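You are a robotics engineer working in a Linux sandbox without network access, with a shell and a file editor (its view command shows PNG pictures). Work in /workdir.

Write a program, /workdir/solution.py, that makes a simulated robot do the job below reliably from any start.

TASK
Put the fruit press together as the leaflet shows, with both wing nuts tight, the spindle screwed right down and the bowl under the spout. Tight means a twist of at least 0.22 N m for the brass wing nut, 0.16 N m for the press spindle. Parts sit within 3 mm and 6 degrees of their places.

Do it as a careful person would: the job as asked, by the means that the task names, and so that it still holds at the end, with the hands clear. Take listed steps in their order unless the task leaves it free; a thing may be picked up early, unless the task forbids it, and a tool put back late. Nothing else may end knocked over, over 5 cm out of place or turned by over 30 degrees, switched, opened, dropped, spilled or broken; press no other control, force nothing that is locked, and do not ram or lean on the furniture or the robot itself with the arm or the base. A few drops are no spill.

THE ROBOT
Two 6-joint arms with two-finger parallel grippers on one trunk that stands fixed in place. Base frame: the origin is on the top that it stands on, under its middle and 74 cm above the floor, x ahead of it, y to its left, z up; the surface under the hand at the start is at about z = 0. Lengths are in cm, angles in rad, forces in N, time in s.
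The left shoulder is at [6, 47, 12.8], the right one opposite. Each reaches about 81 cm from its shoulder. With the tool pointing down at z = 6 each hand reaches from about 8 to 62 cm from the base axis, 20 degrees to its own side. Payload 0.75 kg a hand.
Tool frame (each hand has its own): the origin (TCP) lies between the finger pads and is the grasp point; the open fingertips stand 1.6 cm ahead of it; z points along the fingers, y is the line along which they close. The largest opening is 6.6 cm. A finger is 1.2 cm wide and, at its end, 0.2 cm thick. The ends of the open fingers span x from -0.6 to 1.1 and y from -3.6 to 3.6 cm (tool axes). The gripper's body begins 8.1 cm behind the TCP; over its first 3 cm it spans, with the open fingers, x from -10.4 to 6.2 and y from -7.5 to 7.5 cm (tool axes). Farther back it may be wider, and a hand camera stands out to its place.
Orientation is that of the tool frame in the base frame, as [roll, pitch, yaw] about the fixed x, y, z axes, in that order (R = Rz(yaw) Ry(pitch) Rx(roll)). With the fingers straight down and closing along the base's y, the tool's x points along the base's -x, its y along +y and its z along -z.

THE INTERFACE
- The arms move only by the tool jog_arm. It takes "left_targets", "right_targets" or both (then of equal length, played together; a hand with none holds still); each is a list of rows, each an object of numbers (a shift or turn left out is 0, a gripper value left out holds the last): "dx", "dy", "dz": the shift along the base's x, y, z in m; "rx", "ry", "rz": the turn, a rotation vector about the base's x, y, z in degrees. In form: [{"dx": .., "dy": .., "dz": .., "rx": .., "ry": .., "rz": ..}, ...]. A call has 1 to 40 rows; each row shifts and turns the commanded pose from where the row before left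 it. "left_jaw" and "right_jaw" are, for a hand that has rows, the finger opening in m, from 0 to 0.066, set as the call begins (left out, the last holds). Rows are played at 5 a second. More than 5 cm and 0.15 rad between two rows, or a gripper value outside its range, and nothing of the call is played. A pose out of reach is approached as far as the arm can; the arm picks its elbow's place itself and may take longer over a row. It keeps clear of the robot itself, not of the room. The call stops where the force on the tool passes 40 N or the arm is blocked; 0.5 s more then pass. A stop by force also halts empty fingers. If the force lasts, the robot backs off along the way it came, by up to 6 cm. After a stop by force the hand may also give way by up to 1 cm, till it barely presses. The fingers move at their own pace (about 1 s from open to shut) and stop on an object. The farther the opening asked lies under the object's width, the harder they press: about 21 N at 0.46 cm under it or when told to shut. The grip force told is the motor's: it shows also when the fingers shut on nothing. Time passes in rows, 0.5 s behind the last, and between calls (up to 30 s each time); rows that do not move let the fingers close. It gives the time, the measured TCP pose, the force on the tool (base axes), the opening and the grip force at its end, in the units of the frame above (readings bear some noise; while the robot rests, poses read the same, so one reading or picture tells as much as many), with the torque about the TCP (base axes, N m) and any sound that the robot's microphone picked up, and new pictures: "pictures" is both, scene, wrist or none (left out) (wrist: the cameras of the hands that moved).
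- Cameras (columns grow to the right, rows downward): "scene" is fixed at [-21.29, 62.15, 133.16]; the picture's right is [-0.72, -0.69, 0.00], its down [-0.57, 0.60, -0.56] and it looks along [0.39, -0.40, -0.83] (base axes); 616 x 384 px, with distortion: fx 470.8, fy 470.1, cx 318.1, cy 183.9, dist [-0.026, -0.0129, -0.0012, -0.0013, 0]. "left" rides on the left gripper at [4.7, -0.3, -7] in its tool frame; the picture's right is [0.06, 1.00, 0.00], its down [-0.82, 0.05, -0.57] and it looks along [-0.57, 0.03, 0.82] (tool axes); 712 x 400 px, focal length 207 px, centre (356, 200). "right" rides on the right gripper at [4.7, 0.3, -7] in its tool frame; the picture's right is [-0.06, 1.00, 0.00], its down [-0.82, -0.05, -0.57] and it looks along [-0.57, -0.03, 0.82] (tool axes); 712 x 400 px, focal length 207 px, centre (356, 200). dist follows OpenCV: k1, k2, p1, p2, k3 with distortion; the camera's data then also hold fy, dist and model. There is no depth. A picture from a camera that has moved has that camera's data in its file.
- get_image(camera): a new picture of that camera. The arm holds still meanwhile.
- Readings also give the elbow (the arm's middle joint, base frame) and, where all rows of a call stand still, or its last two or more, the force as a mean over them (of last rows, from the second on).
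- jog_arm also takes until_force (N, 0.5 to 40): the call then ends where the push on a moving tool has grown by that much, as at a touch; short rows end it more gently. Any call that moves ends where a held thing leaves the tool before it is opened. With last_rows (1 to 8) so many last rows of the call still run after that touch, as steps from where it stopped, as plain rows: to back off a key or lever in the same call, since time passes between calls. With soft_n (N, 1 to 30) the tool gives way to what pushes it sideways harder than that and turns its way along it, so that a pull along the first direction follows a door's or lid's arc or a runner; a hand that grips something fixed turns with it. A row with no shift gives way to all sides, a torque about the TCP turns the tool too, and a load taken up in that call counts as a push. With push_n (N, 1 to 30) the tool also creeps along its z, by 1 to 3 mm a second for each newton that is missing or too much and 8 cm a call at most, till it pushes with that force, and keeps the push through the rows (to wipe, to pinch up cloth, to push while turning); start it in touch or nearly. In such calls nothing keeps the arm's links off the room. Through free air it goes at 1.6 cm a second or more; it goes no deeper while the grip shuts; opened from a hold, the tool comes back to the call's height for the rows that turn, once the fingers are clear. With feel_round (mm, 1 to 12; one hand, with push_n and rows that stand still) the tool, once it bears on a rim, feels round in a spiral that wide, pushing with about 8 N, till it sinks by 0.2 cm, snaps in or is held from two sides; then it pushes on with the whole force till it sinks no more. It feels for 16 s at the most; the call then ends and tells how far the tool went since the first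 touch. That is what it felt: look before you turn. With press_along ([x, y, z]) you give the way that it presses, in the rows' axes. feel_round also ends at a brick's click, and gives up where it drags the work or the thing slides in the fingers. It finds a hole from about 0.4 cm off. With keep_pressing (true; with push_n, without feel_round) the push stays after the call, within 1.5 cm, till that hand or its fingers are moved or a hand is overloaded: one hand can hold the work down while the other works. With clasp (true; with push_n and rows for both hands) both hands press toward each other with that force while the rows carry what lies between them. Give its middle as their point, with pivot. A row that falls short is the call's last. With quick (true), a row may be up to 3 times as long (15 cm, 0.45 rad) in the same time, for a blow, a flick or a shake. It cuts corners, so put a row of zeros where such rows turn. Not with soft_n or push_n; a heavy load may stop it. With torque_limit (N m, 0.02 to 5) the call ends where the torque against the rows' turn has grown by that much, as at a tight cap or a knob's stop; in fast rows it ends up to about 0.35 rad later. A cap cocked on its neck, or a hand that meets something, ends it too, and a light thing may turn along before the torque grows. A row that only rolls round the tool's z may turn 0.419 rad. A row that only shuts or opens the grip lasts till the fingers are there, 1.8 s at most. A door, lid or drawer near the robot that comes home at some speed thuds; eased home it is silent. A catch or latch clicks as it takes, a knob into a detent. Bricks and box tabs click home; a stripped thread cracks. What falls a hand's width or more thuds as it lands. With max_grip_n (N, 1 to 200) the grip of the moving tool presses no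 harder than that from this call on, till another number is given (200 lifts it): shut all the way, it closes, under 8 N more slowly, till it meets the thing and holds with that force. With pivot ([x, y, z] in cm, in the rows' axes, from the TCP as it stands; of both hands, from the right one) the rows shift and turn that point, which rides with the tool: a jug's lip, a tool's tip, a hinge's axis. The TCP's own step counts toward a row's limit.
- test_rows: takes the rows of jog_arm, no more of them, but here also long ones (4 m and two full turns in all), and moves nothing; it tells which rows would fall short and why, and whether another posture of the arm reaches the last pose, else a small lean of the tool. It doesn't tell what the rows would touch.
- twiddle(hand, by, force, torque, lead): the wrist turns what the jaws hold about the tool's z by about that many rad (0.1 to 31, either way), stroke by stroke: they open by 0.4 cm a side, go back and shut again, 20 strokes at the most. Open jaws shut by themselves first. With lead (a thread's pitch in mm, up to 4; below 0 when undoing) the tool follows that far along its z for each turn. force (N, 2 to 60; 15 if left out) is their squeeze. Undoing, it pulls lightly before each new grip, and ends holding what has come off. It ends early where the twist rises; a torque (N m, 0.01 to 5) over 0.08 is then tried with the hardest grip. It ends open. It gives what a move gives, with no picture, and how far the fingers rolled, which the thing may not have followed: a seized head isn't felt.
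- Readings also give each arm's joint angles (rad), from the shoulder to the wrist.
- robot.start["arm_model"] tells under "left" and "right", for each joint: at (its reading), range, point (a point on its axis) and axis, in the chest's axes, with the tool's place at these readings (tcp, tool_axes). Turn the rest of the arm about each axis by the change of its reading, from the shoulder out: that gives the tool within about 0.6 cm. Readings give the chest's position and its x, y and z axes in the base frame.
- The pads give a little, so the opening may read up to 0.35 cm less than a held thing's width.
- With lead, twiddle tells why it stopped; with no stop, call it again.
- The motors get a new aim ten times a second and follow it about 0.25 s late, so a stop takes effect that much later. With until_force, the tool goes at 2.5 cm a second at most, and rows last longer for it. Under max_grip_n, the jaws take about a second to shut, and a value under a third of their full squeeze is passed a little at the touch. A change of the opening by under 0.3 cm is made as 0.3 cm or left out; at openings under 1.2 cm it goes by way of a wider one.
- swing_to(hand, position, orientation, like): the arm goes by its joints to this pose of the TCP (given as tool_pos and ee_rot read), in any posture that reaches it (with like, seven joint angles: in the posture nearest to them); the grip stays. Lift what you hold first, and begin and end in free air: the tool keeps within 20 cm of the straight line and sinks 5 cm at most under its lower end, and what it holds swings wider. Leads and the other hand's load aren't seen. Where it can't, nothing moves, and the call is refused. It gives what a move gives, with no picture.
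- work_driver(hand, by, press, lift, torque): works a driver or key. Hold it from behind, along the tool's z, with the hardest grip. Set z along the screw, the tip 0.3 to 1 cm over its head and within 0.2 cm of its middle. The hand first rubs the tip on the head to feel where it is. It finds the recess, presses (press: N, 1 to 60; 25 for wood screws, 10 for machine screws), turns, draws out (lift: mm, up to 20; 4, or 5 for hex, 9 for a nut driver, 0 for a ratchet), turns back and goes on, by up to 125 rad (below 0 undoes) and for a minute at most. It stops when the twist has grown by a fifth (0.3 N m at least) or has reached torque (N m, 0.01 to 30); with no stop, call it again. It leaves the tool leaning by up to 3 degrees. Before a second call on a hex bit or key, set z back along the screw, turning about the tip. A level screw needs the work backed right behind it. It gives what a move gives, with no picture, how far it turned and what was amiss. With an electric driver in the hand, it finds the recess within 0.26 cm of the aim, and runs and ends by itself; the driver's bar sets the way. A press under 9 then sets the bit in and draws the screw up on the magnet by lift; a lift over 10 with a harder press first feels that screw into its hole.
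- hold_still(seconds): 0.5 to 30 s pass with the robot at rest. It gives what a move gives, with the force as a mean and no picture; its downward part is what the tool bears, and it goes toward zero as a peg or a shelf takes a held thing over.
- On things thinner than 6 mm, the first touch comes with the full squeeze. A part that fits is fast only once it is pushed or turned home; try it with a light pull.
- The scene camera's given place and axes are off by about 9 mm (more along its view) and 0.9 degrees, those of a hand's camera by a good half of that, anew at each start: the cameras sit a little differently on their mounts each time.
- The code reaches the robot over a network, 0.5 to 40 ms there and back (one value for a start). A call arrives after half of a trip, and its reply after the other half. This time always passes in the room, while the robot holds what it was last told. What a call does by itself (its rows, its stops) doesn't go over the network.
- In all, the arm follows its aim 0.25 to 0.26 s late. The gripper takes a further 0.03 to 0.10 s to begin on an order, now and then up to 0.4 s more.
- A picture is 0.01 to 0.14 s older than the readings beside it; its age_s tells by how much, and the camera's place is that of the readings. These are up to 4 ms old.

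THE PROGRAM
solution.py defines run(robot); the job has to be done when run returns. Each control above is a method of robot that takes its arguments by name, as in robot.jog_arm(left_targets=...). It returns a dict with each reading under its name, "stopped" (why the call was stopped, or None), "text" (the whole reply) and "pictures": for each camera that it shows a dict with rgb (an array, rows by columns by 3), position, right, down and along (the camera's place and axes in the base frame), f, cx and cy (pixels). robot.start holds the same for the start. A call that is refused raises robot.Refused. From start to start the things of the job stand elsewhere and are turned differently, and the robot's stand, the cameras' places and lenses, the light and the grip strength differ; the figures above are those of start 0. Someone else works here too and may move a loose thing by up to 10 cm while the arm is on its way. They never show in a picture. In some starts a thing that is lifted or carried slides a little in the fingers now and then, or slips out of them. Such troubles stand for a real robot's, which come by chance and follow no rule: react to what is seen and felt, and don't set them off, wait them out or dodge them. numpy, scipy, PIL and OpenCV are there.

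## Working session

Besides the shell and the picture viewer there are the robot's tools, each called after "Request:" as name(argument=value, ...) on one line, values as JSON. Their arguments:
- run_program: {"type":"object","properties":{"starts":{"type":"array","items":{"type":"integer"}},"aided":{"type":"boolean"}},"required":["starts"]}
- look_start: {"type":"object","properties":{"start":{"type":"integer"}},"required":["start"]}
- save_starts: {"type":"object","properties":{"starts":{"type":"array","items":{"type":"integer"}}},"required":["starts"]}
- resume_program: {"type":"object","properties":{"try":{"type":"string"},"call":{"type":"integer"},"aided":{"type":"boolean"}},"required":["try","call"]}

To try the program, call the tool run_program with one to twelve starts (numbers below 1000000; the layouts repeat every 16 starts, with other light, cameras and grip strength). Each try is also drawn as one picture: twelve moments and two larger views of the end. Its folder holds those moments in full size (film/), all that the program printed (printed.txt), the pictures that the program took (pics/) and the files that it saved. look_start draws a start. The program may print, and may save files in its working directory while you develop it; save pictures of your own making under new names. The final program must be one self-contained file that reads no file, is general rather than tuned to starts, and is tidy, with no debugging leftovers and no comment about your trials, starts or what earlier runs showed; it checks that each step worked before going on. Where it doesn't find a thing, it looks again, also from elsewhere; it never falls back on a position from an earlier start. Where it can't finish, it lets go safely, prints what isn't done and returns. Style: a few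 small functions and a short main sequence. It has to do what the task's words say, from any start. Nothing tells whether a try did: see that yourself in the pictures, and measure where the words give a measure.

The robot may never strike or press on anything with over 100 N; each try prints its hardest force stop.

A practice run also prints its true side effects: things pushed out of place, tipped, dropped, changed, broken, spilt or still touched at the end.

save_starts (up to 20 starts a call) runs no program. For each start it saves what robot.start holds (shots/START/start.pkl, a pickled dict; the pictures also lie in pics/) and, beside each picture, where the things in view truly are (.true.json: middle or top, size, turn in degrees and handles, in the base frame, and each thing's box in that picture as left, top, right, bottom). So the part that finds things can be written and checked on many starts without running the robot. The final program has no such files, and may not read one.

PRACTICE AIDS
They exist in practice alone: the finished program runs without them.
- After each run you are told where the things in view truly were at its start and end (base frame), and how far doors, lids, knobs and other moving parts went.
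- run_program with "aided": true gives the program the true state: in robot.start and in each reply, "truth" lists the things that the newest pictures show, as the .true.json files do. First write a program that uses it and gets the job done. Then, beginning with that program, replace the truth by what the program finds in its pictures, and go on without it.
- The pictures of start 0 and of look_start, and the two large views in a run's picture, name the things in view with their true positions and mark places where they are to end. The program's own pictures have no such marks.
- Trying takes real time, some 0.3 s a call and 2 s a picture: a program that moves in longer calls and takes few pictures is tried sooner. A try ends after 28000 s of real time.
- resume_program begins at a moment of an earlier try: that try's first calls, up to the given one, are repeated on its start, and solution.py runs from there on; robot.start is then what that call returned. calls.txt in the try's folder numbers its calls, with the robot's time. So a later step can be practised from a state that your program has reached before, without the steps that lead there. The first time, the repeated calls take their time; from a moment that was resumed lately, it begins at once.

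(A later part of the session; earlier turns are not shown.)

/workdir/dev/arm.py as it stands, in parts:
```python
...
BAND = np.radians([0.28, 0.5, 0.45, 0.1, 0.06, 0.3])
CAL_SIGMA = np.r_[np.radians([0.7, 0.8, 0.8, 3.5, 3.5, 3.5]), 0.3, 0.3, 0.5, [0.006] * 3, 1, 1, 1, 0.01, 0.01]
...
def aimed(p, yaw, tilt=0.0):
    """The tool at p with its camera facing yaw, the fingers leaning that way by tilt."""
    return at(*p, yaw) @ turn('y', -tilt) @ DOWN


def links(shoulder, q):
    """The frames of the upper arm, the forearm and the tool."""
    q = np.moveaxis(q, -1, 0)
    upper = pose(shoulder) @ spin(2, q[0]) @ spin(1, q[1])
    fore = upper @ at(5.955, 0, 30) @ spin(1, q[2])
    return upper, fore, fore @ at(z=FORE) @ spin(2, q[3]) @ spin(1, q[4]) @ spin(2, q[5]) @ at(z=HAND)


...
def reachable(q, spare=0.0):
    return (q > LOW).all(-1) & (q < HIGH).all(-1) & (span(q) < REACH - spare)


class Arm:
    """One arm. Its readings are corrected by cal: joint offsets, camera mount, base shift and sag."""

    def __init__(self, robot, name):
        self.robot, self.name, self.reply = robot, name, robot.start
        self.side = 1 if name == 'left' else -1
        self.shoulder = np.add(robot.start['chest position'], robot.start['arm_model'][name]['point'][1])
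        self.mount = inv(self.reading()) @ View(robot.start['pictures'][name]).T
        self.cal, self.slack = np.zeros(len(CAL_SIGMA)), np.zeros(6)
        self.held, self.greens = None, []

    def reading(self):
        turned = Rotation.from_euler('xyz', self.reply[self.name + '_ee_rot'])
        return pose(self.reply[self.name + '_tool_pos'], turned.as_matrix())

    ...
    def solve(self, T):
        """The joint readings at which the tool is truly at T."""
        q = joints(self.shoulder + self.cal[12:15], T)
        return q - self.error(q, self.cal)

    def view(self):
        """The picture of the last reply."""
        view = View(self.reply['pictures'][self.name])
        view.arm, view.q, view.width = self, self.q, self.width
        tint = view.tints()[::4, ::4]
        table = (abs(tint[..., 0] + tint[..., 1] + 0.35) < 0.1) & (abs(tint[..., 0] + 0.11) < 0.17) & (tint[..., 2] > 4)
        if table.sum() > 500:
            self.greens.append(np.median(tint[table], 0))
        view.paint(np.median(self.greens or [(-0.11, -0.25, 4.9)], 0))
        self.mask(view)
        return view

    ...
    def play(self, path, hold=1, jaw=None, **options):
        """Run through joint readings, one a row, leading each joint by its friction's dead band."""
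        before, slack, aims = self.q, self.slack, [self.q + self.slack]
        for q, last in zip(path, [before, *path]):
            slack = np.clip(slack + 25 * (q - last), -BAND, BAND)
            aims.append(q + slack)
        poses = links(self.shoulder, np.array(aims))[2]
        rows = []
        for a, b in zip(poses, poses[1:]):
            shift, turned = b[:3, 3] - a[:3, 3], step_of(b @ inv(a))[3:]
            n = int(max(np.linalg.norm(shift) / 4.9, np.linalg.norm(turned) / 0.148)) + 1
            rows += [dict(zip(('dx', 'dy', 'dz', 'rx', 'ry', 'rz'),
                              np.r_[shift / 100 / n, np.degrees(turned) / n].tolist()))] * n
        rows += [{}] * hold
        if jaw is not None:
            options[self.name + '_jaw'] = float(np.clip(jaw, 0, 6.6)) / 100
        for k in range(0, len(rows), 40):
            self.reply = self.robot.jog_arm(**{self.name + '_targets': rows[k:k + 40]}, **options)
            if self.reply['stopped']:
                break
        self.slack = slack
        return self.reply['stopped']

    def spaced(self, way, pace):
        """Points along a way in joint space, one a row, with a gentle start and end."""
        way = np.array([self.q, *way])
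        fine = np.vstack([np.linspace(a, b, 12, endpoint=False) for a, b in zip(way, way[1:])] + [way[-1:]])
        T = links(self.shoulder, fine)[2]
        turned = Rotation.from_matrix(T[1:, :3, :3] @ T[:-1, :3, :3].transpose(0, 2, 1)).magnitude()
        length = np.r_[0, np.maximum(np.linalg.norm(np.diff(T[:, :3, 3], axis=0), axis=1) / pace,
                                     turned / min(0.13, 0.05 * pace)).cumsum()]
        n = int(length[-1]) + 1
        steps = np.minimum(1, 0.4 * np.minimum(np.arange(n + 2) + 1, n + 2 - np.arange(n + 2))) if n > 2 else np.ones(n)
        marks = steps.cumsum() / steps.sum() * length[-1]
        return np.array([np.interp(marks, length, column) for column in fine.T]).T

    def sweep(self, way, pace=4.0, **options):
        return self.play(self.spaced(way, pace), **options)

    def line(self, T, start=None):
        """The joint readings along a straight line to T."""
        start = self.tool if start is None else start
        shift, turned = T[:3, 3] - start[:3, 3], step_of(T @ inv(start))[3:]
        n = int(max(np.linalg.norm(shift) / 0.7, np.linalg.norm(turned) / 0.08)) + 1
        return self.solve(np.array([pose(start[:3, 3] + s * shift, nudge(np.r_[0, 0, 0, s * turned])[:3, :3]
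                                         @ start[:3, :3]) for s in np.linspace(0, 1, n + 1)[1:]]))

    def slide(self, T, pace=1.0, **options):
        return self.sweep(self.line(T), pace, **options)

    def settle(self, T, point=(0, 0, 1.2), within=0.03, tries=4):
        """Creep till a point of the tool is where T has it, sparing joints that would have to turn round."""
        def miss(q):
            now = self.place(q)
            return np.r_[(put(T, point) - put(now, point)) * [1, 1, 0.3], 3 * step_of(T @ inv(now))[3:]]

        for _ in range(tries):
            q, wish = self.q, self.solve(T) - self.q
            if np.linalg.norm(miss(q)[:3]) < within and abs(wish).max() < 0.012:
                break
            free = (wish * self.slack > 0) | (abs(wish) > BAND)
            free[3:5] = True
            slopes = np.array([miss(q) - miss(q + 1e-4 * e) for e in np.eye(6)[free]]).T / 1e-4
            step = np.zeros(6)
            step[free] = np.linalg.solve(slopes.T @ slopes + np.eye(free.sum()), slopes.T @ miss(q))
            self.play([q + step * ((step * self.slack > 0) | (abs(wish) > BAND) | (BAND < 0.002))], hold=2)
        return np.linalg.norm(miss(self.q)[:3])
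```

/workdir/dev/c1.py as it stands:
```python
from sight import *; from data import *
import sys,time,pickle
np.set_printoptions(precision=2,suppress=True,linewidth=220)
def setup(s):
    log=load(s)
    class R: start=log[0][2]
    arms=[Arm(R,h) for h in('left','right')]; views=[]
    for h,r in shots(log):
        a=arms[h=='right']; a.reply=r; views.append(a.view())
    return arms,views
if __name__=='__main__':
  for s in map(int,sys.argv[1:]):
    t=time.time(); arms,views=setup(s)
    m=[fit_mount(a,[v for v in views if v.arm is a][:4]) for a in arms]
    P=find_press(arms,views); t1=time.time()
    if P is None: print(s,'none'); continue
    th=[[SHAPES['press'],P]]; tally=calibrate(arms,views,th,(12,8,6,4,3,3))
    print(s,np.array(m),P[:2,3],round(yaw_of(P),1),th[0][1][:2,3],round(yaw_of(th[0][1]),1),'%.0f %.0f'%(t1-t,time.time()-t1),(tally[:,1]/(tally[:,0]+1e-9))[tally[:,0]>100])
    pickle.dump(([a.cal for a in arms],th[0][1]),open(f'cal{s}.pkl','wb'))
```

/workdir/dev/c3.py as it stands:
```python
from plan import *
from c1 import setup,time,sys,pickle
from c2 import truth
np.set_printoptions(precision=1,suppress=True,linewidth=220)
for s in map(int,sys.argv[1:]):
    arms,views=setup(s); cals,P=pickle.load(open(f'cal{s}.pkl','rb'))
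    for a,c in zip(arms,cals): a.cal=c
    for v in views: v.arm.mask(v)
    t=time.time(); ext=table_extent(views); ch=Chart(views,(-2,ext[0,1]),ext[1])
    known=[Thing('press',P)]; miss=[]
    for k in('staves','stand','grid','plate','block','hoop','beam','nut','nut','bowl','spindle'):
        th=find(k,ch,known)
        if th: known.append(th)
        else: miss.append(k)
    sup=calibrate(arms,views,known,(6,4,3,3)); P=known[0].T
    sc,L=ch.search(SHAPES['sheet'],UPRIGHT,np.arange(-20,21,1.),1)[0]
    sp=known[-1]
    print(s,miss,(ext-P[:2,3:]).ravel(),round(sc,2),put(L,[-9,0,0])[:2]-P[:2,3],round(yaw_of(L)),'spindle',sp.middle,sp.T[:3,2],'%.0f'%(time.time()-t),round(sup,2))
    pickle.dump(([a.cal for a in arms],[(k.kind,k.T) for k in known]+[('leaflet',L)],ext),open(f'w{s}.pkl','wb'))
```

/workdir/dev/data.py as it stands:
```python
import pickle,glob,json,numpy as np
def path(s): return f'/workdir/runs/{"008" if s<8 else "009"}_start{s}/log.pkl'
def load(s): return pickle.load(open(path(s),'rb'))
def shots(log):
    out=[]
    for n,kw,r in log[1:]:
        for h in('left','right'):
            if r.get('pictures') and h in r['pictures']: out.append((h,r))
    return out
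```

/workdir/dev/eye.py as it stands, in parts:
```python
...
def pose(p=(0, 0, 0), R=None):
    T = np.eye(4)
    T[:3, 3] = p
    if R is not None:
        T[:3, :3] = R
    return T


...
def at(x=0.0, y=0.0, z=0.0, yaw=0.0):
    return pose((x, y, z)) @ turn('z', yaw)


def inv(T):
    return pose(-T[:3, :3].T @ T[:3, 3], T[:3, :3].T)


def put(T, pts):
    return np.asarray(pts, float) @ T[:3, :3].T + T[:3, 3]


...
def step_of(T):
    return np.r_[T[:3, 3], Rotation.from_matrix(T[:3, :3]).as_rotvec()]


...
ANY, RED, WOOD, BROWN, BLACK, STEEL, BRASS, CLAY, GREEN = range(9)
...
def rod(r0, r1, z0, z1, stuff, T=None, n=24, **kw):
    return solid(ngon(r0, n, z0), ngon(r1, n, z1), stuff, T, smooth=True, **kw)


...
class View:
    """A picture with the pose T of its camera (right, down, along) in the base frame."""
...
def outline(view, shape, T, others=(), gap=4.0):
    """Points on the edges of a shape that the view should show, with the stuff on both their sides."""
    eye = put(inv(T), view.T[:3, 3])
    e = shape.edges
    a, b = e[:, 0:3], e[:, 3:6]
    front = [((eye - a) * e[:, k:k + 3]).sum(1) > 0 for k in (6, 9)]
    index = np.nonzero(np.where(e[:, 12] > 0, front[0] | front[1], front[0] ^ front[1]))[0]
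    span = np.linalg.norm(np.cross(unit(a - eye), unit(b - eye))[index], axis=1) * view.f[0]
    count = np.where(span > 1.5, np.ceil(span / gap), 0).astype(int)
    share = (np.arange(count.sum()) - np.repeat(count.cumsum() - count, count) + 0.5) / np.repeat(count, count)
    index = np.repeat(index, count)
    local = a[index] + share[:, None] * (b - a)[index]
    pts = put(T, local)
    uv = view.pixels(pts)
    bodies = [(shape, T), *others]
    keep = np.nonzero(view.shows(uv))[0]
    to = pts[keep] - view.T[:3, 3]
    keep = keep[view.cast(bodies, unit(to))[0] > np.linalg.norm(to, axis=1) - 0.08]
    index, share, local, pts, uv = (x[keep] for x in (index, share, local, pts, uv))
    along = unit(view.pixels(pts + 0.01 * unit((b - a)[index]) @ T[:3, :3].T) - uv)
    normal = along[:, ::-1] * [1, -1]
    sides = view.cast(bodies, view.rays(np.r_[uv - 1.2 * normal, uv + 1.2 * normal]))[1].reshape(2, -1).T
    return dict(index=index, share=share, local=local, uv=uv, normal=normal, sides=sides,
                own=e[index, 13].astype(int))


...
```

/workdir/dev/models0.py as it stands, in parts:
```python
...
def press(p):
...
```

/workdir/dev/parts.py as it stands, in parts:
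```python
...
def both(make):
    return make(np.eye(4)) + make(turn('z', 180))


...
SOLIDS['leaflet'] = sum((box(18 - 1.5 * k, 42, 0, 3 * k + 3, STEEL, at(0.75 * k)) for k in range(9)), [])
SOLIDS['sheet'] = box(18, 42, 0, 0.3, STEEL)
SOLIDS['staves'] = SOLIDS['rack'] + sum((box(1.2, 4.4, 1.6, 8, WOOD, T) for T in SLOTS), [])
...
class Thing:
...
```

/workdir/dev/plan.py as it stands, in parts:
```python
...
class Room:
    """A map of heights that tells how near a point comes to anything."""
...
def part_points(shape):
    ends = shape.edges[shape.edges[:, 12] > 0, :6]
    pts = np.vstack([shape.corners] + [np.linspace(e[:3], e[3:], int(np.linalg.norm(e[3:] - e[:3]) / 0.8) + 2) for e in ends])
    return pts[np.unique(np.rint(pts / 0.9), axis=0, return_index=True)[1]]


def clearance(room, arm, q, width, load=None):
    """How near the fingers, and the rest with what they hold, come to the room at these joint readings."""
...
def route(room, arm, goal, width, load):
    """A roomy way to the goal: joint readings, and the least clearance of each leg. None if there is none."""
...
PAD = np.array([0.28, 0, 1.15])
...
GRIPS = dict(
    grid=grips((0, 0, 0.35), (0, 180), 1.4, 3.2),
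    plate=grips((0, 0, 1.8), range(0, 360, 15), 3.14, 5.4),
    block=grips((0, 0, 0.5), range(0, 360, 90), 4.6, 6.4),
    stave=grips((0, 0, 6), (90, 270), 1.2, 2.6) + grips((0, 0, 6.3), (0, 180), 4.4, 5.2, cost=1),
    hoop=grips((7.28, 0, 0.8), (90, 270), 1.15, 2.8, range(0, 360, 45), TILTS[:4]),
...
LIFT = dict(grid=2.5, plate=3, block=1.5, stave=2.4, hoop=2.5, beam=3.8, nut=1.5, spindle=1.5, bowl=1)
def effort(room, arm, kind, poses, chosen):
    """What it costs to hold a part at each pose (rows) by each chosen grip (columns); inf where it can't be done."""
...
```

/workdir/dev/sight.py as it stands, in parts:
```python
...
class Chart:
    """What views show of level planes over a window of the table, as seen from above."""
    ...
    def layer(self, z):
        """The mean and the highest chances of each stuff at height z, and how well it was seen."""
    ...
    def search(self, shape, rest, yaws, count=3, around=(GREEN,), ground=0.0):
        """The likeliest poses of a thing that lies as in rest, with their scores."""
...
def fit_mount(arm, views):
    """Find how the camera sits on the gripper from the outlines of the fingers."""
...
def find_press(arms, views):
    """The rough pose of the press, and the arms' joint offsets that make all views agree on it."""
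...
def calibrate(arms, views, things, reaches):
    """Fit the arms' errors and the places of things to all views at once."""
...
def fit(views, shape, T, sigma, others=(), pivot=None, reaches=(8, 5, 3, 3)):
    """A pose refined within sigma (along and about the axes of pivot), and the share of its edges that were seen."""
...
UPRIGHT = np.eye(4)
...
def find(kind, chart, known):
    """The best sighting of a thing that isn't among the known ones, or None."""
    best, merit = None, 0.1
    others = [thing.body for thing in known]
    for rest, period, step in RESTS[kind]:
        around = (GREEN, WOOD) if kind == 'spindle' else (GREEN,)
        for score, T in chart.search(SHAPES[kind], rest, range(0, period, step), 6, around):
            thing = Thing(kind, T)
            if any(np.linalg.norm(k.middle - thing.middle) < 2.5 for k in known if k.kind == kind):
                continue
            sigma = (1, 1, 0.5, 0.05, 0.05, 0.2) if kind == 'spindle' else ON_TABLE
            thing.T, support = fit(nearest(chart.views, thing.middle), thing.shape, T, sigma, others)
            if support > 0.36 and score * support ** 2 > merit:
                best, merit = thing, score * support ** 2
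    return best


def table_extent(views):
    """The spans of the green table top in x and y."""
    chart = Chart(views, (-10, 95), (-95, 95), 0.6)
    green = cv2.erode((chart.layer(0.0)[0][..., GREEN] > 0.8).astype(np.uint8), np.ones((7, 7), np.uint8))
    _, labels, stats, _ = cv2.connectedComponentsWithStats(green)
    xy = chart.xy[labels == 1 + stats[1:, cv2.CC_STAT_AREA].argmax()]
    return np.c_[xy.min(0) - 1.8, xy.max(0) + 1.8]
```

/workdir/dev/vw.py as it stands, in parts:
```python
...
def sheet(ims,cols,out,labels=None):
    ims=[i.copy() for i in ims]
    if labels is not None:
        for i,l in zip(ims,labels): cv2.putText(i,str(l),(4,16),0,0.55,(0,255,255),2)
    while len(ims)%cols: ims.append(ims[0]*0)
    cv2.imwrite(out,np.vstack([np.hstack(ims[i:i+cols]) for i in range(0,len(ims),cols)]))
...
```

```bash
cd /workdir/dev; python - <<'E'
from data import *
log=load(8); print([ (n,sorted(k for k in r if 'pos' in k or 'width' in k)) for n,kw,r in (log[1],log[25],log[-1])]); print(log[25][2]['text'][:900])
s=open('sight.py').read()
a=s.index("def table_extent(")
s=s[:a]+'''def table_extent(views):
    """The spans of the green table top in x and y."""
    chart = Chart(views, (-10, 95), (-95, 95), 0.6)
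    green = cv2.erode((chart.layer(0.0)[1][..., GREEN] > 0.95).astype(np.uint8), np.ones((7, 7), np.uint8))
    xy = chart.xy[(green.sum(1) > 20)[:, None] & (green.sum(0) > 12)]
    return np.c_[xy.min(0) - 1.8, xy.max(0) + 1.8]
'''
s=s.replace('''            if any(np.linalg.norm(k.middle - thing.middle) < 2.5 for k in known if k.kind == kind):
                continue
''','''            if any(k.covers(thing.middle) for k in known if k.kind != 'stand'):
                continue
''')
open('sight.py','w').write(s)
s=open('parts.py').read()
s+='''
    def covers(self, p):
        """Whether a point lies over or under this thing's bulk."""
        hull = cv2.convexHull(put(self.T, self.shape.corners)[:, :2].astype(np.float32))
        return cv2.pointPolygonTest(hull, (float(p[0]), float(p[1])), True) > -0.4
'''
s=s.replace("SOLIDS['sheet'] =","SOLIDS['mast'] = rod(5, 5, 0, 150, BLACK, n=12) + both(lambda T: rod(9, 9, 0, 16, BLACK, at(4) @ T @ at(0, 47), 12))\nSOLIDS['sheet'] =")
open('parts.py','w').write(s)

s=open('arm.py').read()
s=s.replace('''class Arm:''','''class Mishap(Exception):
    """Something went otherwise than planned."""


class Link:
    """The robot with its newest reply."""

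    def __init__(self, robot):
        self.robot, self.reply = robot, robot.start

    def call(self, control, **arguments):
        self.reply = getattr(self.robot, control)(**arguments)
        return self.reply


class Arm:''')
a=s.index("    def __init__(self, robot, name)"); b=s.index("    def reading(self)")
s=s[:a]+'''    def __init__(self, link, name):
        start = link.reply
        self.link, self.name, self.side = link, name, 1 if name == 'left' else -1
        self.shoulder = np.add(start['chest position'], start['arm_model'][name]['point'][1])
        self.mount = inv(self.reading()) @ View(start['pictures'][name]).T
        self.cal, self.slack = np.zeros(len(CAL_SIGMA)), np.zeros(6)
        self.held, self.grasp, self.greens = None, None, []

'''+s[b:]
s=s.replace("self.reply = self.robot.jog_arm(**{self.name + '_targets': rows[k:k + 40]}, **options)\n            if self.reply['stopped']:","if self.link.call('jog_arm', **{self.name + '_targets': rows[k:k + 40]}, **options)['stopped']:")
s=s.replace("self.reply[","self.link.reply[")
s=s.replace('''    def view(self):
        """The picture of the last reply."""
''','''    def look(self):
        self.play([], pictures='wrist')
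        return self.view()

    def view(self):
        """The picture of the newest reply."""
''')
a=s.index("    def spaced(self"); b=s.index("    def line(self")
s=s[:a]+'''    def spaced(self, way, pace):
        """Points along a way in joint space, one a row, with a gentle start and end."""
        way = np.array(way)
        fine = np.vstack([np.linspace(a, b, 12, endpoint=False) for a, b in zip(way, way[1:])] + [way[-1:]])
        T = links(self.shoulder, fine)[2]
        turned = Rotation.from_matrix(T[1:, :3, :3] @ T[:-1, :3, :3].transpose(0, 2, 1)).magnitude()
        length = np.r_[0, np.maximum(np.linalg.norm(np.diff(T[:, :3, 3], axis=0), axis=1) / pace,
                                     turned / min(0.13, 0.05 * pace)).cumsum()]
        n = int(length[-1]) + 1
        steps = np.minimum(1, 0.4 * np.minimum(np.arange(n + 2) + 1, n + 2 - np.arange(n + 2))) if n > 2 else np.ones(n)
        marks = steps.cumsum() / steps.sum() * length[-1]
        return np.array([np.interp(marks, length, column) for column in fine.T]).T

    def sweep(self, way, pace=4.0, **options):
        return self.play(self.spaced([self.q, *way], pace), **options)

'''+s[b:]
s=s.replace("within=0.03, tries=4","within=0.05, tries=4")
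open('arm.py','w').write(s)
s=open('c1.py').read()
s=s.replace("arms=[Arm(R,h) for h in('left','right')]","link=Link(R); arms=[Arm(link,h) for h in('left','right')]").replace("a.reply=r;","link.reply=r;")
open('c1.py','w').write(s)
E
export OMP_NUM_THREADS=1; (python c3.py 7 8 > o1 2>&1 &) ; python c3.py 9 14 >o2 2>&1; sleep 3; cat o1 o2
```

```text
[('jog_arm', ['chest position', 'left_gripper_width', 'left_tool_pos', 'right_gripper_width', 'right_tool_pos']), ('jog_arm', ['chest position', 'left_gripper_width', 'left_tool_pos', 'right_gripper_width', 'right_tool_pos']), ('get_image', [])]
t: 57.9
left_tool_pos: [35.76, 12.04, 29.4]
left_ee_rot: [-3.136, 0.173, 2.094]
left_force: [-3.1, 3.9, -2.4]
left_ft_torque: [0.04, 0.03, 0.04]
left_gripper_width: 6.59
left_finger_force: 0.2
left_joint angles: [0.848, 0.279, 0.0, 0.984, 0.038, 1.71, -0.192]
left_elbow: [15.21, 36.51, 40.0]
right_tool_pos: [23.51, -49.33, 30.03]
right_ee_rot: [3.129, 0.0, -3.14]
right_force: [0.6, -0.1, 0.2]
right_ft_torque: [-0.01, -0.01, -0.04]
right_gripper_width: 6.59
right_finger_force: 0.1
right_joint angles: [-0.147, -0.564, 0.0, 1.841, 0.014, 1.866, -0.147]
right_elbow: [-4.89, -45.4, 41.28]
left joints allow a turn about the tool's z of: [2.793, -3.142]
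chest position: [0.01, -0.02, 12.8]
chest axes: [[1.0, 0.0, 0.0], [0.0, 1.0, 0.0], [0.0, 0.0, 1.0]]
7 [] [-46.7  35.5 -66.2  65.8] 0.5 [ 15.9 -33.5] 0 spindle [ 42.5 -35.2   4. ] [0. 0. 1.] 11 0.68
8 [] [-46.4  35.8 -65.8  65.6] 0.41 [ 15.3 -36.4] 0 spindle [ 46.1 -59.9   0.8] [ 0.1 -1.   0. ] 11 0.65
9 [] [-47.2  35.6 -65.9  65.5] 0.44 [ 15.5 -35. ] -2 spindle [ 49.7 -50.3   0.5] [-0.9  0.4  0. ] 11 0.66
14 [] [-46.3  35.9 -66.2  65.8] 0.49 [ 15.7 -38.9] 2 spindle [ 38.3 -33.2   1.2] [-0.9 -0.5 -0. ] 11 0.68
```

```bash
cd /workdir/dev; cat > hands.py <<'E'
from plan import *
from dbg import *  # dev

# ---------------------------------------------------------------- the work bench: looking, taking, setting down

SURVEY = (((24, 56, 30), 10, 0), ((43, 52, 29), 0, 8), ((38, 30, 30), -25, 12), ((14, 28, 30), -50, 0),
          ((16, 8, 29), -10, 15), ((28, 12, 30), -55, 15), ((38, 20, 29), -85, 20))
SECOND_SURVEY = (((20, 16, 30), -30, 22), ((24, 26, 32), -65, 25), ((36, 8, 30), -35, 14), ((46, 28, 30), -10, 24),
                 ((42, 60, 30), 35, 12), ((22, 62, 32), 70, 0), ((12, 22, 32), -110, 0), ((30, 40, 34), -15, -8))
KINDS = ('staves', 'stand', 'grid', 'plate', 'block', 'hoop', 'beam', 'nut', 'nut', 'bowl', 'spindle')
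PRESS_PLAY = (0.3, 0.3, 0.3, 0.008, 0.008, 0.008)
GRASP_PLAY = (0.5, 0.15, 0.5, 0.06, 0.2, 0.06)


class Bench:
    def __init__(self, robot):
        self.link = Link(robot)
        self.arms = [Arm(self.link, name) for name in ('left', 'right')]
        self.things, self.press, self.extent = [], None, None

    def all(self, kind):
        return [thing for thing in self.things if thing.kind == kind]

    def bodies(self, *without):
        return [thing.body for thing in self.things if thing not in without and thing.kind not in ('mast', 'leaflet')]

    def room(self, *without):
        return Room([thing.body for thing in self.things if thing not in without], self.extent)

    def home(self, arm):
        return aimed((24, arm.side * 49, 30), 0)

    def tour(self, stops):
        """Pictures from high above everything, by one arm after the other."""
        views = []
        for arm in self.arms:
            arm.sweep([arm.solve(self.home(arm))], jaw=6.6)
        for arm in self.arms:
            for (x, y, z), yaw, tilt in stops:
                arm.sweep([arm.solve(aimed((x, arm.side * y, z), arm.side * yaw, tilt))], hold=2, pictures='wrist')
                views.append(arm.view())
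            arm.sweep([arm.solve(self.home(arm))])
        return views

    def survey(self):
        """Learn the arms' errors and where everything is."""
        views, missing = [], ['press']
        for stops in (SURVEY, SECOND_SURVEY):
            views += self.tour(stops)
            for arm in self.arms:
                fit_mount(arm, [view for view in views if view.arm is arm][:4])
            T = find_press(self.arms, views)
            if T is None:
                continue
            self.press = Thing('press', T)
            self.things, missing = [self.press], []
            if calibrate(self.arms, views, self.things, (12, 8, 6, 4, 3)) < 0.45:
                missing = ['press']
                continue
            self.extent = table_extent(views)
            chart = Chart(views, (-4, self.extent[0, 1]), self.extent[1])
            for kind in KINDS:
                thing = find(kind, chart, self.things)
                self.things.append(thing) if thing else missing.append(kind)
            if not missing:
                break
        if missing:
            raise Mishap('not found: ' + ', '.join(missing))
        calibrate(self.arms, views, self.things, (6, 4, 3, 3))
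        rack = self.all('staves')[0]
        self.things.remove(rack)
        leaflet = chart.search(SHAPES['sheet'], UPRIGHT, range(-30, 31), 1)[0][1]
        self.things += [Thing('rack', rack.T), Thing('leaflet', leaflet), Thing('mast', UPRIGHT)]
        self.things += [Thing('stave', rack.T @ slot) for slot in SLOTS]

    def travel(self, arm, T, spare=None, jaw=None):
        """Bring the tool to T by a way that touches nothing (but spare), the other arm out of the way."""
        for other in self.arms:
            if other is not arm and np.linalg.norm((other.tool - self.home(other))[:3, 3]) > 6:
                self.travel(other, self.home(other))
        load = put(arm.grasp, part_points(arm.held.shape)) if arm.held else None
        goal = arm.solve(T)
        legs = reachable(goal, -0.5) and route(self.room(arm.held, spare), arm, goal, max(arm.width, jaw or 0), load)
        if not legs:
            raise Mishap('no free way')
        starts = [arm.q] + [q for q, _ in legs]
        path = [arm.spaced([a, b], np.clip(1.6 * gap, 0.7, 4)) for a, (b, gap) in zip(starts, legs)]
        note('travel', arm.name, [round(float(g), 1) for _, g in legs], sum(map(len, path)))  # dev
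        self.check(arm.play(np.vstack(path), jaw=jaw))

    def check(self, stopped):
        if stopped:
            raise Mishap(stopped)

    def spot(self, arm, thing, reaches=(16, 10, 6, 3, 3)):
        """Look at a thing from near by and correct its pose."""
        view = arm.look()
        sigma = (1, 1, 0.3, 0.08, 0.08, 0.2) if thing.kind in ('spindle', 'stave') else (1, 1, 0.3, 0.015, 0.015, 0.2)
        T, support = fit([view], thing.shape, thing.T, sigma, self.bodies(thing), reaches=reaches)
        note('spot', thing.kind, support, change(thing.T, T))  # dev
        show(view, [(thing.shape, T)], self.bodies(thing))  # dev
        if support < 0.35:
            raise Mishap(f'the {thing.kind} is not where it was')
        thing.T = T

    def take(self, arm, thing, grip):
        """Grasp a thing and lift it clear."""
        room = self.room(thing)
        backs = [back for back in (8, 6, 4) if clearance(room, arm, arm.solve(thing.T @ grip.T @ at(z=-back))[None], 6.6) > 0.8]
        self.travel(arm, thing.T @ grip.T @ at(z=-max(backs, default=4)), jaw=6.6 if backs else grip.opening)
        self.spot(arm, thing)
        self.check(arm.play([], hold=4, jaw=grip.opening))
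        self.check(arm.slide(thing.T @ grip.T @ at(z=-2.6), 1.2))
        self.spot(arm, thing, (8, 5, 3, 3))
        T = thing.T @ grip.T
        arm.settle(T @ at(z=-2.4), within=0.1)
        self.check(arm.slide(T, 0.6))
        note('at grasp', arm.settle(T, within=0.1, tries=2), change(T, arm.tool))  # dev
        arm.play([], hold=1, jaw=0)
        arm.play([], hold=2)
        note('width', arm.width)  # dev
        if not -0.5 < arm.width - grip.width < 0.3:
            arm.play([], hold=4, jaw=grip.opening)
            arm.slide(T @ at(z=-4))
            raise Mishap(f'the fingers missed the {thing.kind}')
        arm.held, arm.grasp = thing, inv(arm.tool) @ thing.T
        self.check(arm.slide(at(z=LIFT[thing.kind]) @ T, 0.6))
        self.inspect(arm, (16, 10, 6, 3, 3), False)

    def inspect(self, arm, reaches=(10, 6, 3, 3), at_press=True):
        """Look how the held thing sits in the fingers; returns where the press appears from here."""
        view, tool, thing = arm.look(), arm.tool, arm.held
        T, support = fit([view], thing.shape, tool @ arm.grasp, GRASP_PLAY, self.bodies(thing), tool @ pose(PAD), reaches)
        note('held', support, change(arm.grasp @ inv(arm.grasp) @ pose(PAD), inv(tool) @ T @ inv(arm.grasp) @ pose(PAD)))  # dev
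        if support < 0.25 or arm.width < 0.3:
            show(view, [(thing.shape, T)], self.bodies(thing))  # dev
            raise Mishap(f'the {thing.kind} is not in the fingers as it should be')
        arm.grasp, thing.T = inv(tool) @ T, T
        seen = self.sight_press(view) if at_press else None
        show(view, [(thing.shape, T)] + [(self.press.shape, seen)] * at_press, self.bodies(thing, self.press))  # dev
        return seen

    def sight_press(self, view):
        T, support = fit([view], self.press.shape, self.press.T, PRESS_PLAY, self.bodies(self.press),
                         self.press.T @ at(z=10), (10, 6, 3, 3))
        note('press', support, change(self.press.T @ at(z=10), T @ at(z=10)))  # dev
        return T if support > 0.3 else self.press.T

    def hover(self, arm, goal, point=(0, 0, 0)):
        """Line the held thing up with a pose in the press's frame; returns where the press appears."""
        for _ in range(3):
            seen = self.inspect(arm)
            T = seen @ goal @ inv(arm.grasp)
            mark = put(arm.grasp, point)
            far = np.linalg.norm(put(arm.tool, mark) - put(T, mark))
            if far > 0.3:
                self.check(arm.slide(T, 0.5))
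            left = arm.settle(T, mark)
            note('hover', far, left)  # dev
            if far < 0.5:
                break
        return seen

    def release(self, arm, opening):
        """Open the fingers and draw them back."""
        arm.held.T = arm.tool @ arm.grasp
        arm.play([], hold=5, jaw=opening)
        arm.held = None
        self.check(arm.slide(arm.tool @ at(z=-3.2), 0.7))

    def choose(self, thing, goals, arms=None):
        """The cheapest arm and grip that take a thing from where it is to one of the goals."""
        room, options = self.room(thing), []
        for arm in arms or self.arms:
            here = effort(room, arm, thing.kind, [thing.T], GRIPS[thing.kind])[0]
            usable = [k for k in np.nonzero(here < np.inf)[0]]
            there = effort(room, arm, thing.kind, goals, [GRIPS[thing.kind][k] for k in usable])
            options += [(here[k] + GRIPS[thing.kind][k].cost + there[g, j], arm, GRIPS[thing.kind][k], g)
                        for j, k in enumerate(usable) for g in range(len(goals))]
        return min(options, key=lambda option: option[0], default=(np.inf, None, None, None))
E
cat > dbg.py <<'E'
"""development helpers: notes and overlay pictures"""
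from eye import *
import os,pickle,vw
np.set_printoptions(precision=2,suppress=True,linewidth=200)
class D: n=0; link=None; on=True
def note(*a):
    if D.on: print('[%s]'%(len(D.link.robot.log)-1+D.link.robot.base if D.link else ''),*[round(float(x),2) if isinstance(x,(float,np.floating)) else x for x in a],flush=True)
def change(A,B):
    return np.r_[(B[:3,3]-A[:3,3])*10,np.degrees(step_of(B@inv(A))[3:])].round(1)
def show(v,bodies,others=(),s=1.5):
    if not D.on: return
    im=vw.big(vw.up(np.clip(v.rgb,0,255),.7),s)
    for i,(sh,T) in enumerate(bodies):
        L=outline(v,sh,T,bodies[:i]+bodies[i+1:]+list(others),gap=4)
        for u,w in (v.size-.5-L['uv'])*s-.5: cv2.circle(im,(int(u*4),int(w*4)),3,((255,255,0),(0,255,255),(255,0,255))[i%3],-1,cv2.LINE_AA,2)
    os.makedirs('o',exist_ok=True)
    cv2.imwrite('o/%04d.jpg'%(len(D.link.robot.log)-1+D.link.robot.base),im,[1,92])
def keep(bench,name):
    r=bench.link.robot; bench.link.robot=None; rep=bench.link.reply; bench.link.reply=None
    pickle.dump((len(r.log)-1+r.base,bench),open(name+'.pkl','wb')); bench.link.robot=r; bench.link.reply=rep
    note('KEPT',name)
def restore(robot,path):
    n,bench=pickle.load(open(path,'rb')); robot.base=n; bench.link.robot=robot; bench.link.reply=robot.start; D.link=bench.link
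    return bench
E
cat > rec.py <<'E'
import pickle
class Rec:
    """wraps the robot and keeps every reply"""
    def __init__(s,robot): s.r=robot; s.start=robot.start; s.Refused=robot.Refused; s.log=[('start',{},robot.start)]; s.base=0
    def __getattr__(s,n):
        def f(**kw):
            r=getattr(s.r,n)(**kw); s.log.append((n,kw,r)); return r
        return f
    def save(s,name='log.pkl'): pickle.dump(s.log,open(name,'wb'))
E
cat > exp.py <<'E'
from hands import *
from rec import Rec
def run(robot):
    robot=Rec(robot); b=Bench(robot); D.link=b.link
    b.survey(); keep(b,'surveyed')
    beam=b.all('beam')[0]; goals=[at(z=SHOULDER,yaw=y) for y in(90,270)]
    cost,arm,grip,g=b.choose(beam,[b.press.T@G for G in goals]); G=goals[g]
    note(cost,arm.name,grip.T[:3,2:].T)
    b.take(arm,beam,grip)
    b.travel(arm,b.press.T@at(z=4)@G@inv(arm.grasp))
    seen=b.hover(arm,at(z=3.1)@G); keep(b,'hover')
    for z in (2.2,1,-.2):
        T=seen@at(z=z)@G@inv(arm.grasp); arm.slide(T,.3); note('down',z,change(T,arm.tool),b.link.reply['right_force'])
        b.inspect(arm); note('rel',change(b.press.T@G,beam.T))
    b.release(arm,grip.opening); b.spot(arm,beam); keep(b,'beam')
E
```

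```text
(no output)
```

Request:
run_program(starts=[0])

```text
start 0: the program ran to its end; ended at 201 s after 70 calls; force stops 0; side effects: none; picture: runs/010_start0/film.png
truly, at the start (base frame, cm): press stave middle [31.3, 21.2, 4.6], turned -63.0 degrees; press stave middle [33.2, 17.6, 4.6], turned -63.0 degrees; press stave middle [35.0, 14.1, 4.6], turned -63.0 degrees; press stave middle [36.9, 10.5, 4.6], turned -63.0 degrees; press stave middle [37.2, 24.2, 4.6], turned -63.0 degrees; press stave middle [39.0, 20.7, 4.6], turned -63.0 degrees; press stave middle [40.9, 17.1, 4.6], turned -63.0 degrees; press stave middle [42.7, 13.6, 4.6], turned -63.0 degrees; press hoop middle [64.4, 37.8, 0.9], turned 166.0 degrees; drain grid middle [21.8, 38.9, 0.8], turned -126.0 degrees; pressing plate middle [40.3, -36.2, 1.9], turned -7.0 degrees; packing block middle [29.8, -67.9, 1.2], turned -42.0 degrees; cross beam middle [51.3, -39.0, 1.1], turned -88.0 degrees; cider bowl middle [24.7, -40.1, 1.7], turned -91.0 degrees; brass wing nut middle [24.0, -54.7, 1.1], turned -91.0 degrees; brass wing nut middle [32.0, -55.8, 1.1], turned 142.0 degrees
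truly, at the end (base frame, cm): press stave middle [31.3, 21.2, 4.6], turned -63.0 degrees; press stave middle [33.2, 17.6, 4.6], turned -63.0 degrees; press stave middle [35.0, 14.1, 4.6], turned -63.0 degrees; press stave middle [36.9, 10.5, 4.6], turned -63.0 degrees; press stave middle [37.2, 24.2, 4.6], turned -63.0 degrees; press stave middle [39.0, 20.7, 4.6], turned -63.0 degrees; press stave middle [40.9, 17.1, 4.6], turned -63.0 degrees; press stave middle [42.7, 13.6, 4.6], turned -63.0 degrees; press hoop middle [64.4, 37.8, 0.9], turned 166.0 degrees; drain grid middle [21.8, 38.9, 0.8], turned -126.0 degrees; pressing plate middle [40.3, -36.2, 1.9], turned -7.0 degrees; cross beam middle [41.0, -10.1, 17.6], turned -90.0 degrees; cider bowl middle [24.7, -40.1, 1.7], turned -91.0 degrees; brass wing nut middle [24.0, -54.7, 1.1], turned -91.0 degrees; press spindle middle [45.0, -63.9, 1.1], turned 101.0 degrees; stave holder middle [37.0, 17.4, 1.1], turned -63.0 degrees
[38] KEPT surveyed
[38] 0.77 right [[ 0.    0.   -1.  ]
 [ 0.28  0.    1.84]]
[38] travel right [2.2] 15
[40] spot beam 0.67 [ 0.1  0.2  0.1 -0.1  0.  -0.2]
[43] spot beam 0.65 [ 0.2 -0.5  0.6 -0.1  0.1 -0. ]
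[46] at grasp 0.09 [-0.6 -0.5 -1.2  0.   0.   0.2]
[48] width 2.97
[50] held 0.48 [-3.   0.1  3.   0.6 -0.8 -0.4]
[50] travel right [0.7, 2.7, 1.3] 29
[52] held 0.57 [ 2.9  0.5 -2.8 -1.5  0.8  0.2]
[52] press 0.65 [ 0.2  0.5  0.2 -0.1  0.1 -0. ]
[57] hover 1.63 0.16
[58] held 0.57 [ 0.1  0.  -0.1 -0.1 -0.8 -0. ]
[58] press 0.65 [ 0.2  0.4  0.  -0.1  0.1  0. ]
[60] hover 0.54 0.04
[61] held 0.57 [-0.1  0.   0.1 -0.4 -0.   0. ]
[61] press 0.65 [-0.2  0.1 -0.1 -0.1  0.2 -0.1]
[61] hover 0.08 0.03
[61] KEPT hover
[62] down 2.2 [ 0.6 -0.2 -6.4 -0.8  0.4 -0. ] [7.0, 6.7, -0.3]
[63] held 0.55 [ 0.1 -0.1 -0.1  0.7 -0.   0. ]
[63] press 0.67 [ 0.2  0.4  0.1 -0.1  0.1 -0. ]
[63] rel [ 0.7 -0.2 15.8 -0.9 -0.1 -0.1]
[64] down 1 [-0.4  0.3 -0.2 -0.2  0.1  0. ] [5.8, 7.1, -1.2]
[65] held 0.56 [-0.1  0.   0.1 -0.1  0.   0. ]
[65] press 0.66 [ 0.1  0.4  0.2 -0.1  0.1  0. ]
[65] rel [-0.4  0.5  9.7 -0.4  0.4 -0. ]
[66] down -0.2 [-0.1 -1.1  2.8  0.2 -0.2 -0.1] [6.3, 5.7, -0.8]
[67] held 0.55 [-0.   0.1  0.  -0.4  0.3  0. ]
[67] press 0.67 [-0.2  0.3  0.  -0.2  0.2 -0. ]
[67] rel [-0.  -0.9  0.7 -0.2  0.4 -0.1]
[70] spot beam 0.64 [ 0.4  0.2  0.2  0.  -0.1  0. ]
[70] KEPT beam
```

```bash
cd /workdir/dev; cat > sh.py <<'E'
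import sys,cv2,glob,vw,numpy as np
# usage: sh.py run cols scale crop(x0,y0,x1,y1 in 712x400 px or -) calls...
run,cols,sc,crop=sys.argv[1:5]; d=glob.glob(f'/workdir/runs/{run}*')[0]; ims=[]
for c in sys.argv[5:]:
    im=cv2.imread(f'{d}/o/{int(c):04d}.jpg')
    if crop!='-': x0,y0,x1,y1=(int(int(k)*1.5) for k in crop.split(',')); im=im[y0:y1,x0:x1]
    ims.append(cv2.resize(im,None,fx=float(sc),fy=float(sc),interpolation=cv2.INTER_AREA if float(sc)<1 else cv2.INTER_CUBIC))
vw.sheet(ims,int(cols),'/workdir/v/a.png',sys.argv[5:])
E
python sh.py 010 2 .7 - 50 61 63 70
python - <<'E'
s=open('arm.py').read()
s=s.replace('''        before, slack, aims = self.q, self.slack, [self.q + self.slack]
        for q, last in zip(path, [before, *path]):
            slack = np.clip(slack + 25 * (q - last), -BAND, BAND)
            aims.append(q + slack)
''','''        slack, run, aims = self.slack, np.zeros(6), [self.q + self.slack]
        for q, last in zip(path, [self.q, *path]):
            slack = np.clip(slack + 25 * (q - last), -BAND, BAND)
            run = np.where(run * (q - last) < 0, 0, run) + q - last
            aims.append(q + slack)
''')
s=s.replace("        self.slack = slack\n        return","        self.slack = np.where(abs(run) > 1.5 * BAND, slack, np.clip(aims[-1] - self.q, -BAND, BAND))\n        return")
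open('arm.py','w').write(s)
E
```

```text
(no output)
```

View /workdir/v/a.png

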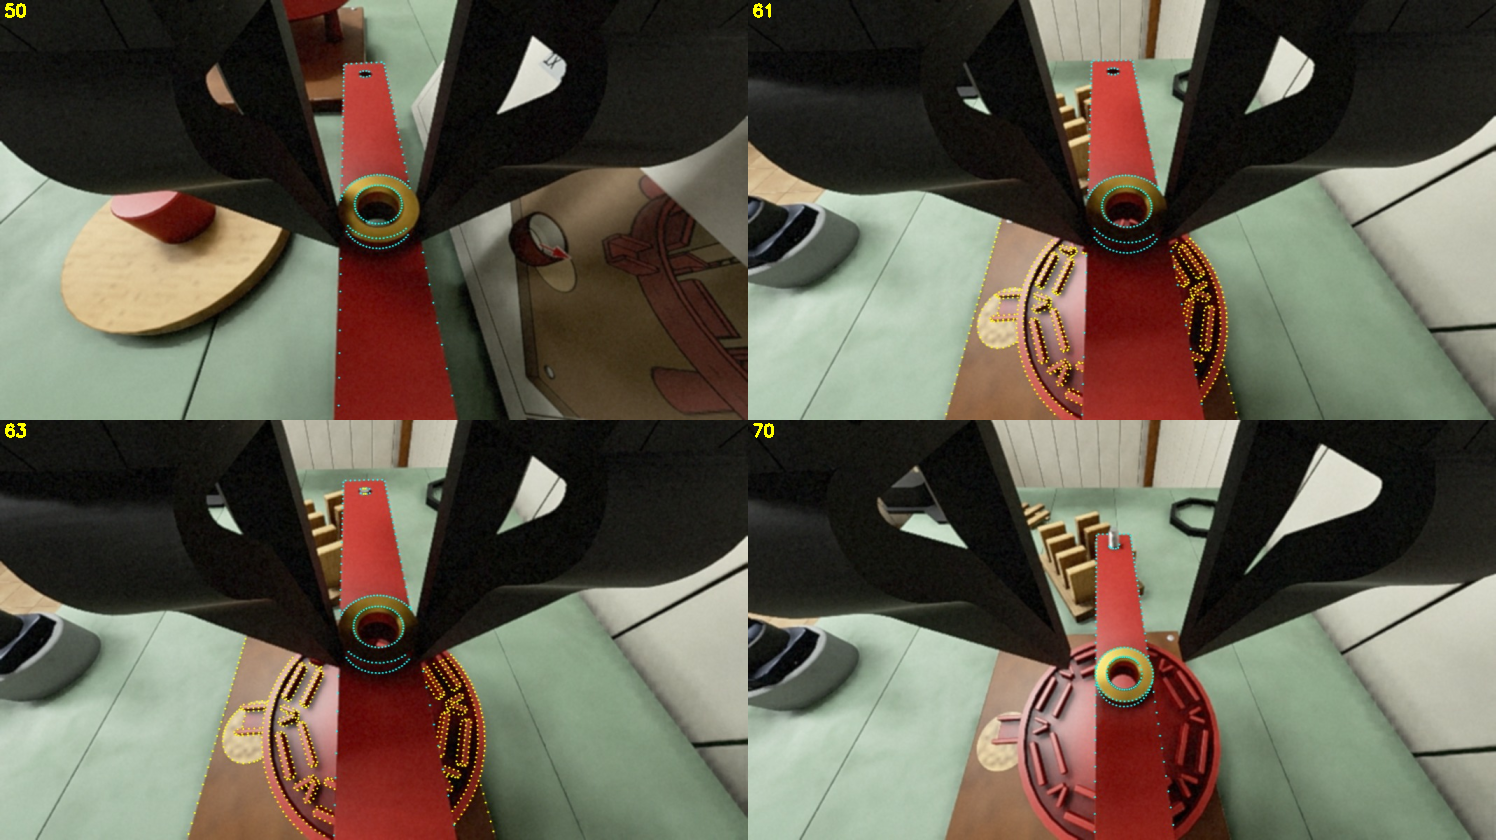

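```bash
cd /workdir/dev; python - <<'E'
s=open('eye.py').read()
s=s.replace('''    index = np.repeat(index, count)
''','''    index = np.repeat(index, count)
    near, far = (np.linalg.norm(end - eye, axis=1)[index] for end in (a, b))
    share = share * near / (share * near + (1 - share) * far)
''')
open('eye.py','w').write(s)
E
cat > exp.py <<'E'
from hands import *
from rec import Rec
def run(robot):
    robot=Rec(robot); b=restore(robot,'/workdir/runs/010_start0/beam.pkl')
    nut=b.all('nut')[0]; goals=[at(0,-POST,STUD_TOP,y) for y in range(0,360,15)]
    cost,arm,grip,g=b.choose(nut,[b.press.T@G for G in goals]); G=goals[g]
    note(cost,arm.name,grip.T[:3,2:].T)
    b.take(arm,nut,grip)
    b.travel(arm,b.press.T@at(z=1.5)@G@inv(arm.grasp))
    seen=b.hover(arm,at(z=.4)@G); keep(b,'hover')
    def st(tag):
        r=b.link.reply; N=inv(seen@G)@arm.tool@arm.grasp
        note(tag,step_of(N)[:3]*10,np.degrees(step_of(N)[3:]),r['right_force'],r['right_ft_torque'],r['stopped'],arm.width,r.get('sound'))
    for z in (0,-.3,-.6,-.9):
        T=seen@at(z=z)@G@inv(arm.grasp); arm.slide(T,.2); st(z)
    b.inspect(arm); keep(b,'on')
    for k in range(5):
        b.link.call('jog_arm',right_targets=[dict(rz=-7.5)]*4+[{}]); st('turn')
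    b.inspect(arm)
    r=b.link.call('twiddle',hand='right',by=6.3,lead=1.25,torque=.25); print(r['text'][-420:]); st('tw')
    arm.held=None
    nut.T=seen@G
    arm.slide(arm.tool@at(z=-3)); v=arm.look(); show(v,[(b.press.shape,seen)],b.bodies(b.press,nut),s=1.5)
    keep(b,'tw')
E
```

```text
(no output)
```

Request:
resume_program(try="010_start0", call=70)

```text
start 0: the program ran to its end; ended at 317 s after 34 calls; force stops 0; side effects: none; picture: runs/011_start0/film.png
truly, at the start (base frame, cm): press stave middle [31.3, 21.2, 4.6], turned -63.0 degrees; press stave middle [33.2, 17.6, 4.6], turned -63.0 degrees; press stave middle [35.0, 14.1, 4.6], turned -63.0 degrees; press stave middle [36.9, 10.5, 4.6], turned -63.0 degrees; press stave middle [37.2, 24.2, 4.6], turned -63.0 degrees; press stave middle [39.0, 20.7, 4.6], turned -63.0 degrees; press stave middle [40.9, 17.1, 4.6], turned -63.0 degrees; press stave middle [42.7, 13.6, 4.6], turned -63.0 degrees; press hoop middle [64.4, 37.8, 0.9], turned 166.0 degrees; drain grid middle [21.8, 38.9, 0.8], turned -126.0 degrees; pressing plate middle [40.3, -36.2, 1.9], turned -7.0 degrees; packing block middle [29.8, -67.9, 1.2], turned -42.0 degrees; cross beam middle [51.3, -39.0, 1.1], turned -88.0 degrees; cider bowl middle [24.7, -40.1, 1.7], turned -91.0 degrees; brass wing nut middle [24.0, -54.7, 1.1], turned -91.0 degrees; brass wing nut middle [32.0, -55.8, 1.1], turned 142.0 degrees
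truly, at the end (base frame, cm): press stave middle [31.3, 21.2, 4.6], turned -63.0 degrees; press stave middle [33.2, 17.6, 4.6], turned -63.0 degrees; press stave middle [35.0, 14.1, 4.6], turned -63.0 degrees; press stave middle [36.9, 10.5, 4.6], turned -63.0 degrees; press stave middle [37.2, 24.2, 4.6], turned -63.0 degrees; press stave middle [39.0, 20.7, 4.6], turned -63.0 degrees; press stave middle [40.9, 17.1, 4.6], turned -63.0 degrees; press stave middle [42.7, 13.6, 4.6], turned -63.0 degrees; press hoop middle [64.4, 37.8, 0.9], turned 166.0 degrees; drain grid middle [21.8, 38.9, 0.8], turned -126.0 degrees; pressing plate middle [40.3, -36.2, 1.9], turned -7.0 degrees; packing block middle [29.8, -67.9, 1.2], turned -42.0 degrees; cross beam middle [40.9, -10.1, 17.6], turned -90.0 degrees; cider bowl middle [24.7, -40.1, 1.7], turned -91.0 degrees; brass wing nut middle [41.0, -21.8, 19.7], turned -146.0 degrees; brass wing nut middle [32.0, -55.8, 1.1], turned 142.0 degrees
[70] 0.01 right [[-0.14  0.   -0.99]
 [-0.12  0.    1.89]]
[70] travel right [1.8, 2.1] 29
[72] spot nut 0.73 [-0.1 -0.9  0.5 -0.   0.   0.4]
[75] spot nut 0.71 [ 0.5  0.2  1.4 -0.  -0.1 -0. ]
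[80] at grasp 0.06 [ 0.1 -0.5  0.7 -0.2  0.4 -0. ]
[82] width 1.7
[84] held 0.69 [ 0.2 -0.3 -0.6  0.4  0.2  0.1]
[84] travel right [1.7, 2.9, 1.5] 20
[86] held 0.57 [ 0.1  0.2  0.3 -0.9 -0.  -4.5]
[86] press 0.71 [-0.4 -0.1  1.7 -0.4  0.4 -0.1]
[90] hover 0.19 0.03
[90] KEPT hover
[91] 0 [-1.11  0.83 -0.91] [ 0.43 -0.05 -0.48] [4.0, 3.0, 1.3] [-0.03, 0.05, 0.05] None 1.7 None
[92] -0.3 [-0.77 -0.42 -2.68] [ 0.15  0.2  -0.05] [3.6, 3.4, 0.9] [0.0, 0.02, -0.05] None 1.7 None
[93] -0.6 [-0.62 -0.04 -6.67] [ 0.14  0.09 -0.08] [3.9, 2.5, 1.0] [-0.05, 0.02, 0.01] None 1.7 None
[94] -0.9 [-0.47  0.25 -8.15] [-0.48  0.04 -0.24] [5.0, 2.0, 1.8] [-0.08, 0.09, 0.03] None 1.7 None
[95] held 0.55 [-0.4 -0.1  0.3  0.3  0.4  1.3]
[95] press 0.72 [-0.2 -0.2 -0.2 -0.3  0.   0. ]
[95] KEPT on
[96] turn [-1.1   0.88 -8.26] [ -0.2    1.61 -30.93] [0.0, -2.6, -8.6] [0.03, -0.07, 0.05] None 1.68 None
[97] turn [-0.87  1.37 -7.98] [  0.88   3.73 -60.45] [-1.9, -3.1, -8.6] [0.05, -0.04, 0.08] None 1.68 None
[98] turn [-0.58  1.86 -7.72] [  1.51   4.52 -73.93] [-4.3, -2.3, -8.9] [0.07, -0.01, 0.04] None 1.63 None
[99] turn [-0.58  1.8  -7.69] [  1.72   4.2  -74.28] [-4.0, -2.5, -6.8] [0.0, 0.01, 0.03] None 1.63 None
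[100] turn [-0.57  1.84 -7.57] [  1.84   4.25 -74.28] [-4.4, -2.7, -9.1] [0.07, -0.01, -0.02] None 1.63 None
[101] held 0.44 [ 1.1  0.7  0.4  7.6  3.6 -5.3]
[101] press 0.64 [-0.6  0.   1.2 -0.2 -0.2  0. ]
t: [-3.131, 0.208, 1.054]
right_force: [0.1, 0.3, -0.8]
right_mean force: [-0.27, -0.05, -0.78]
right_ft_torque: [0.04, -0.02, -0.04]
right_gripper_width: 6.6
right_finger_force: 0.0
right_joint angles: [0.667, 0.412, 0.0, 1.108, -0.07, 1.819, 2.744]
right_elbow: [19.7, -36.21, 37.89]
chest position: [-0.02, -0.01, 12.78]
chest axes: [[1.0, 0.0, 0.0], [0.0, 1.0, 0.0], [0.0, 0.0, 1.0]]
fingers rolled: 2.339
strokes: 3
[102] tw [  2.1   -2.21 -13.86] [ 10.04  -6.26 -53.1 ] [0.1, 0.3, -0.8] [0.04, -0.02, -0.04] None 6.6 None
[104] KEPT tw
```

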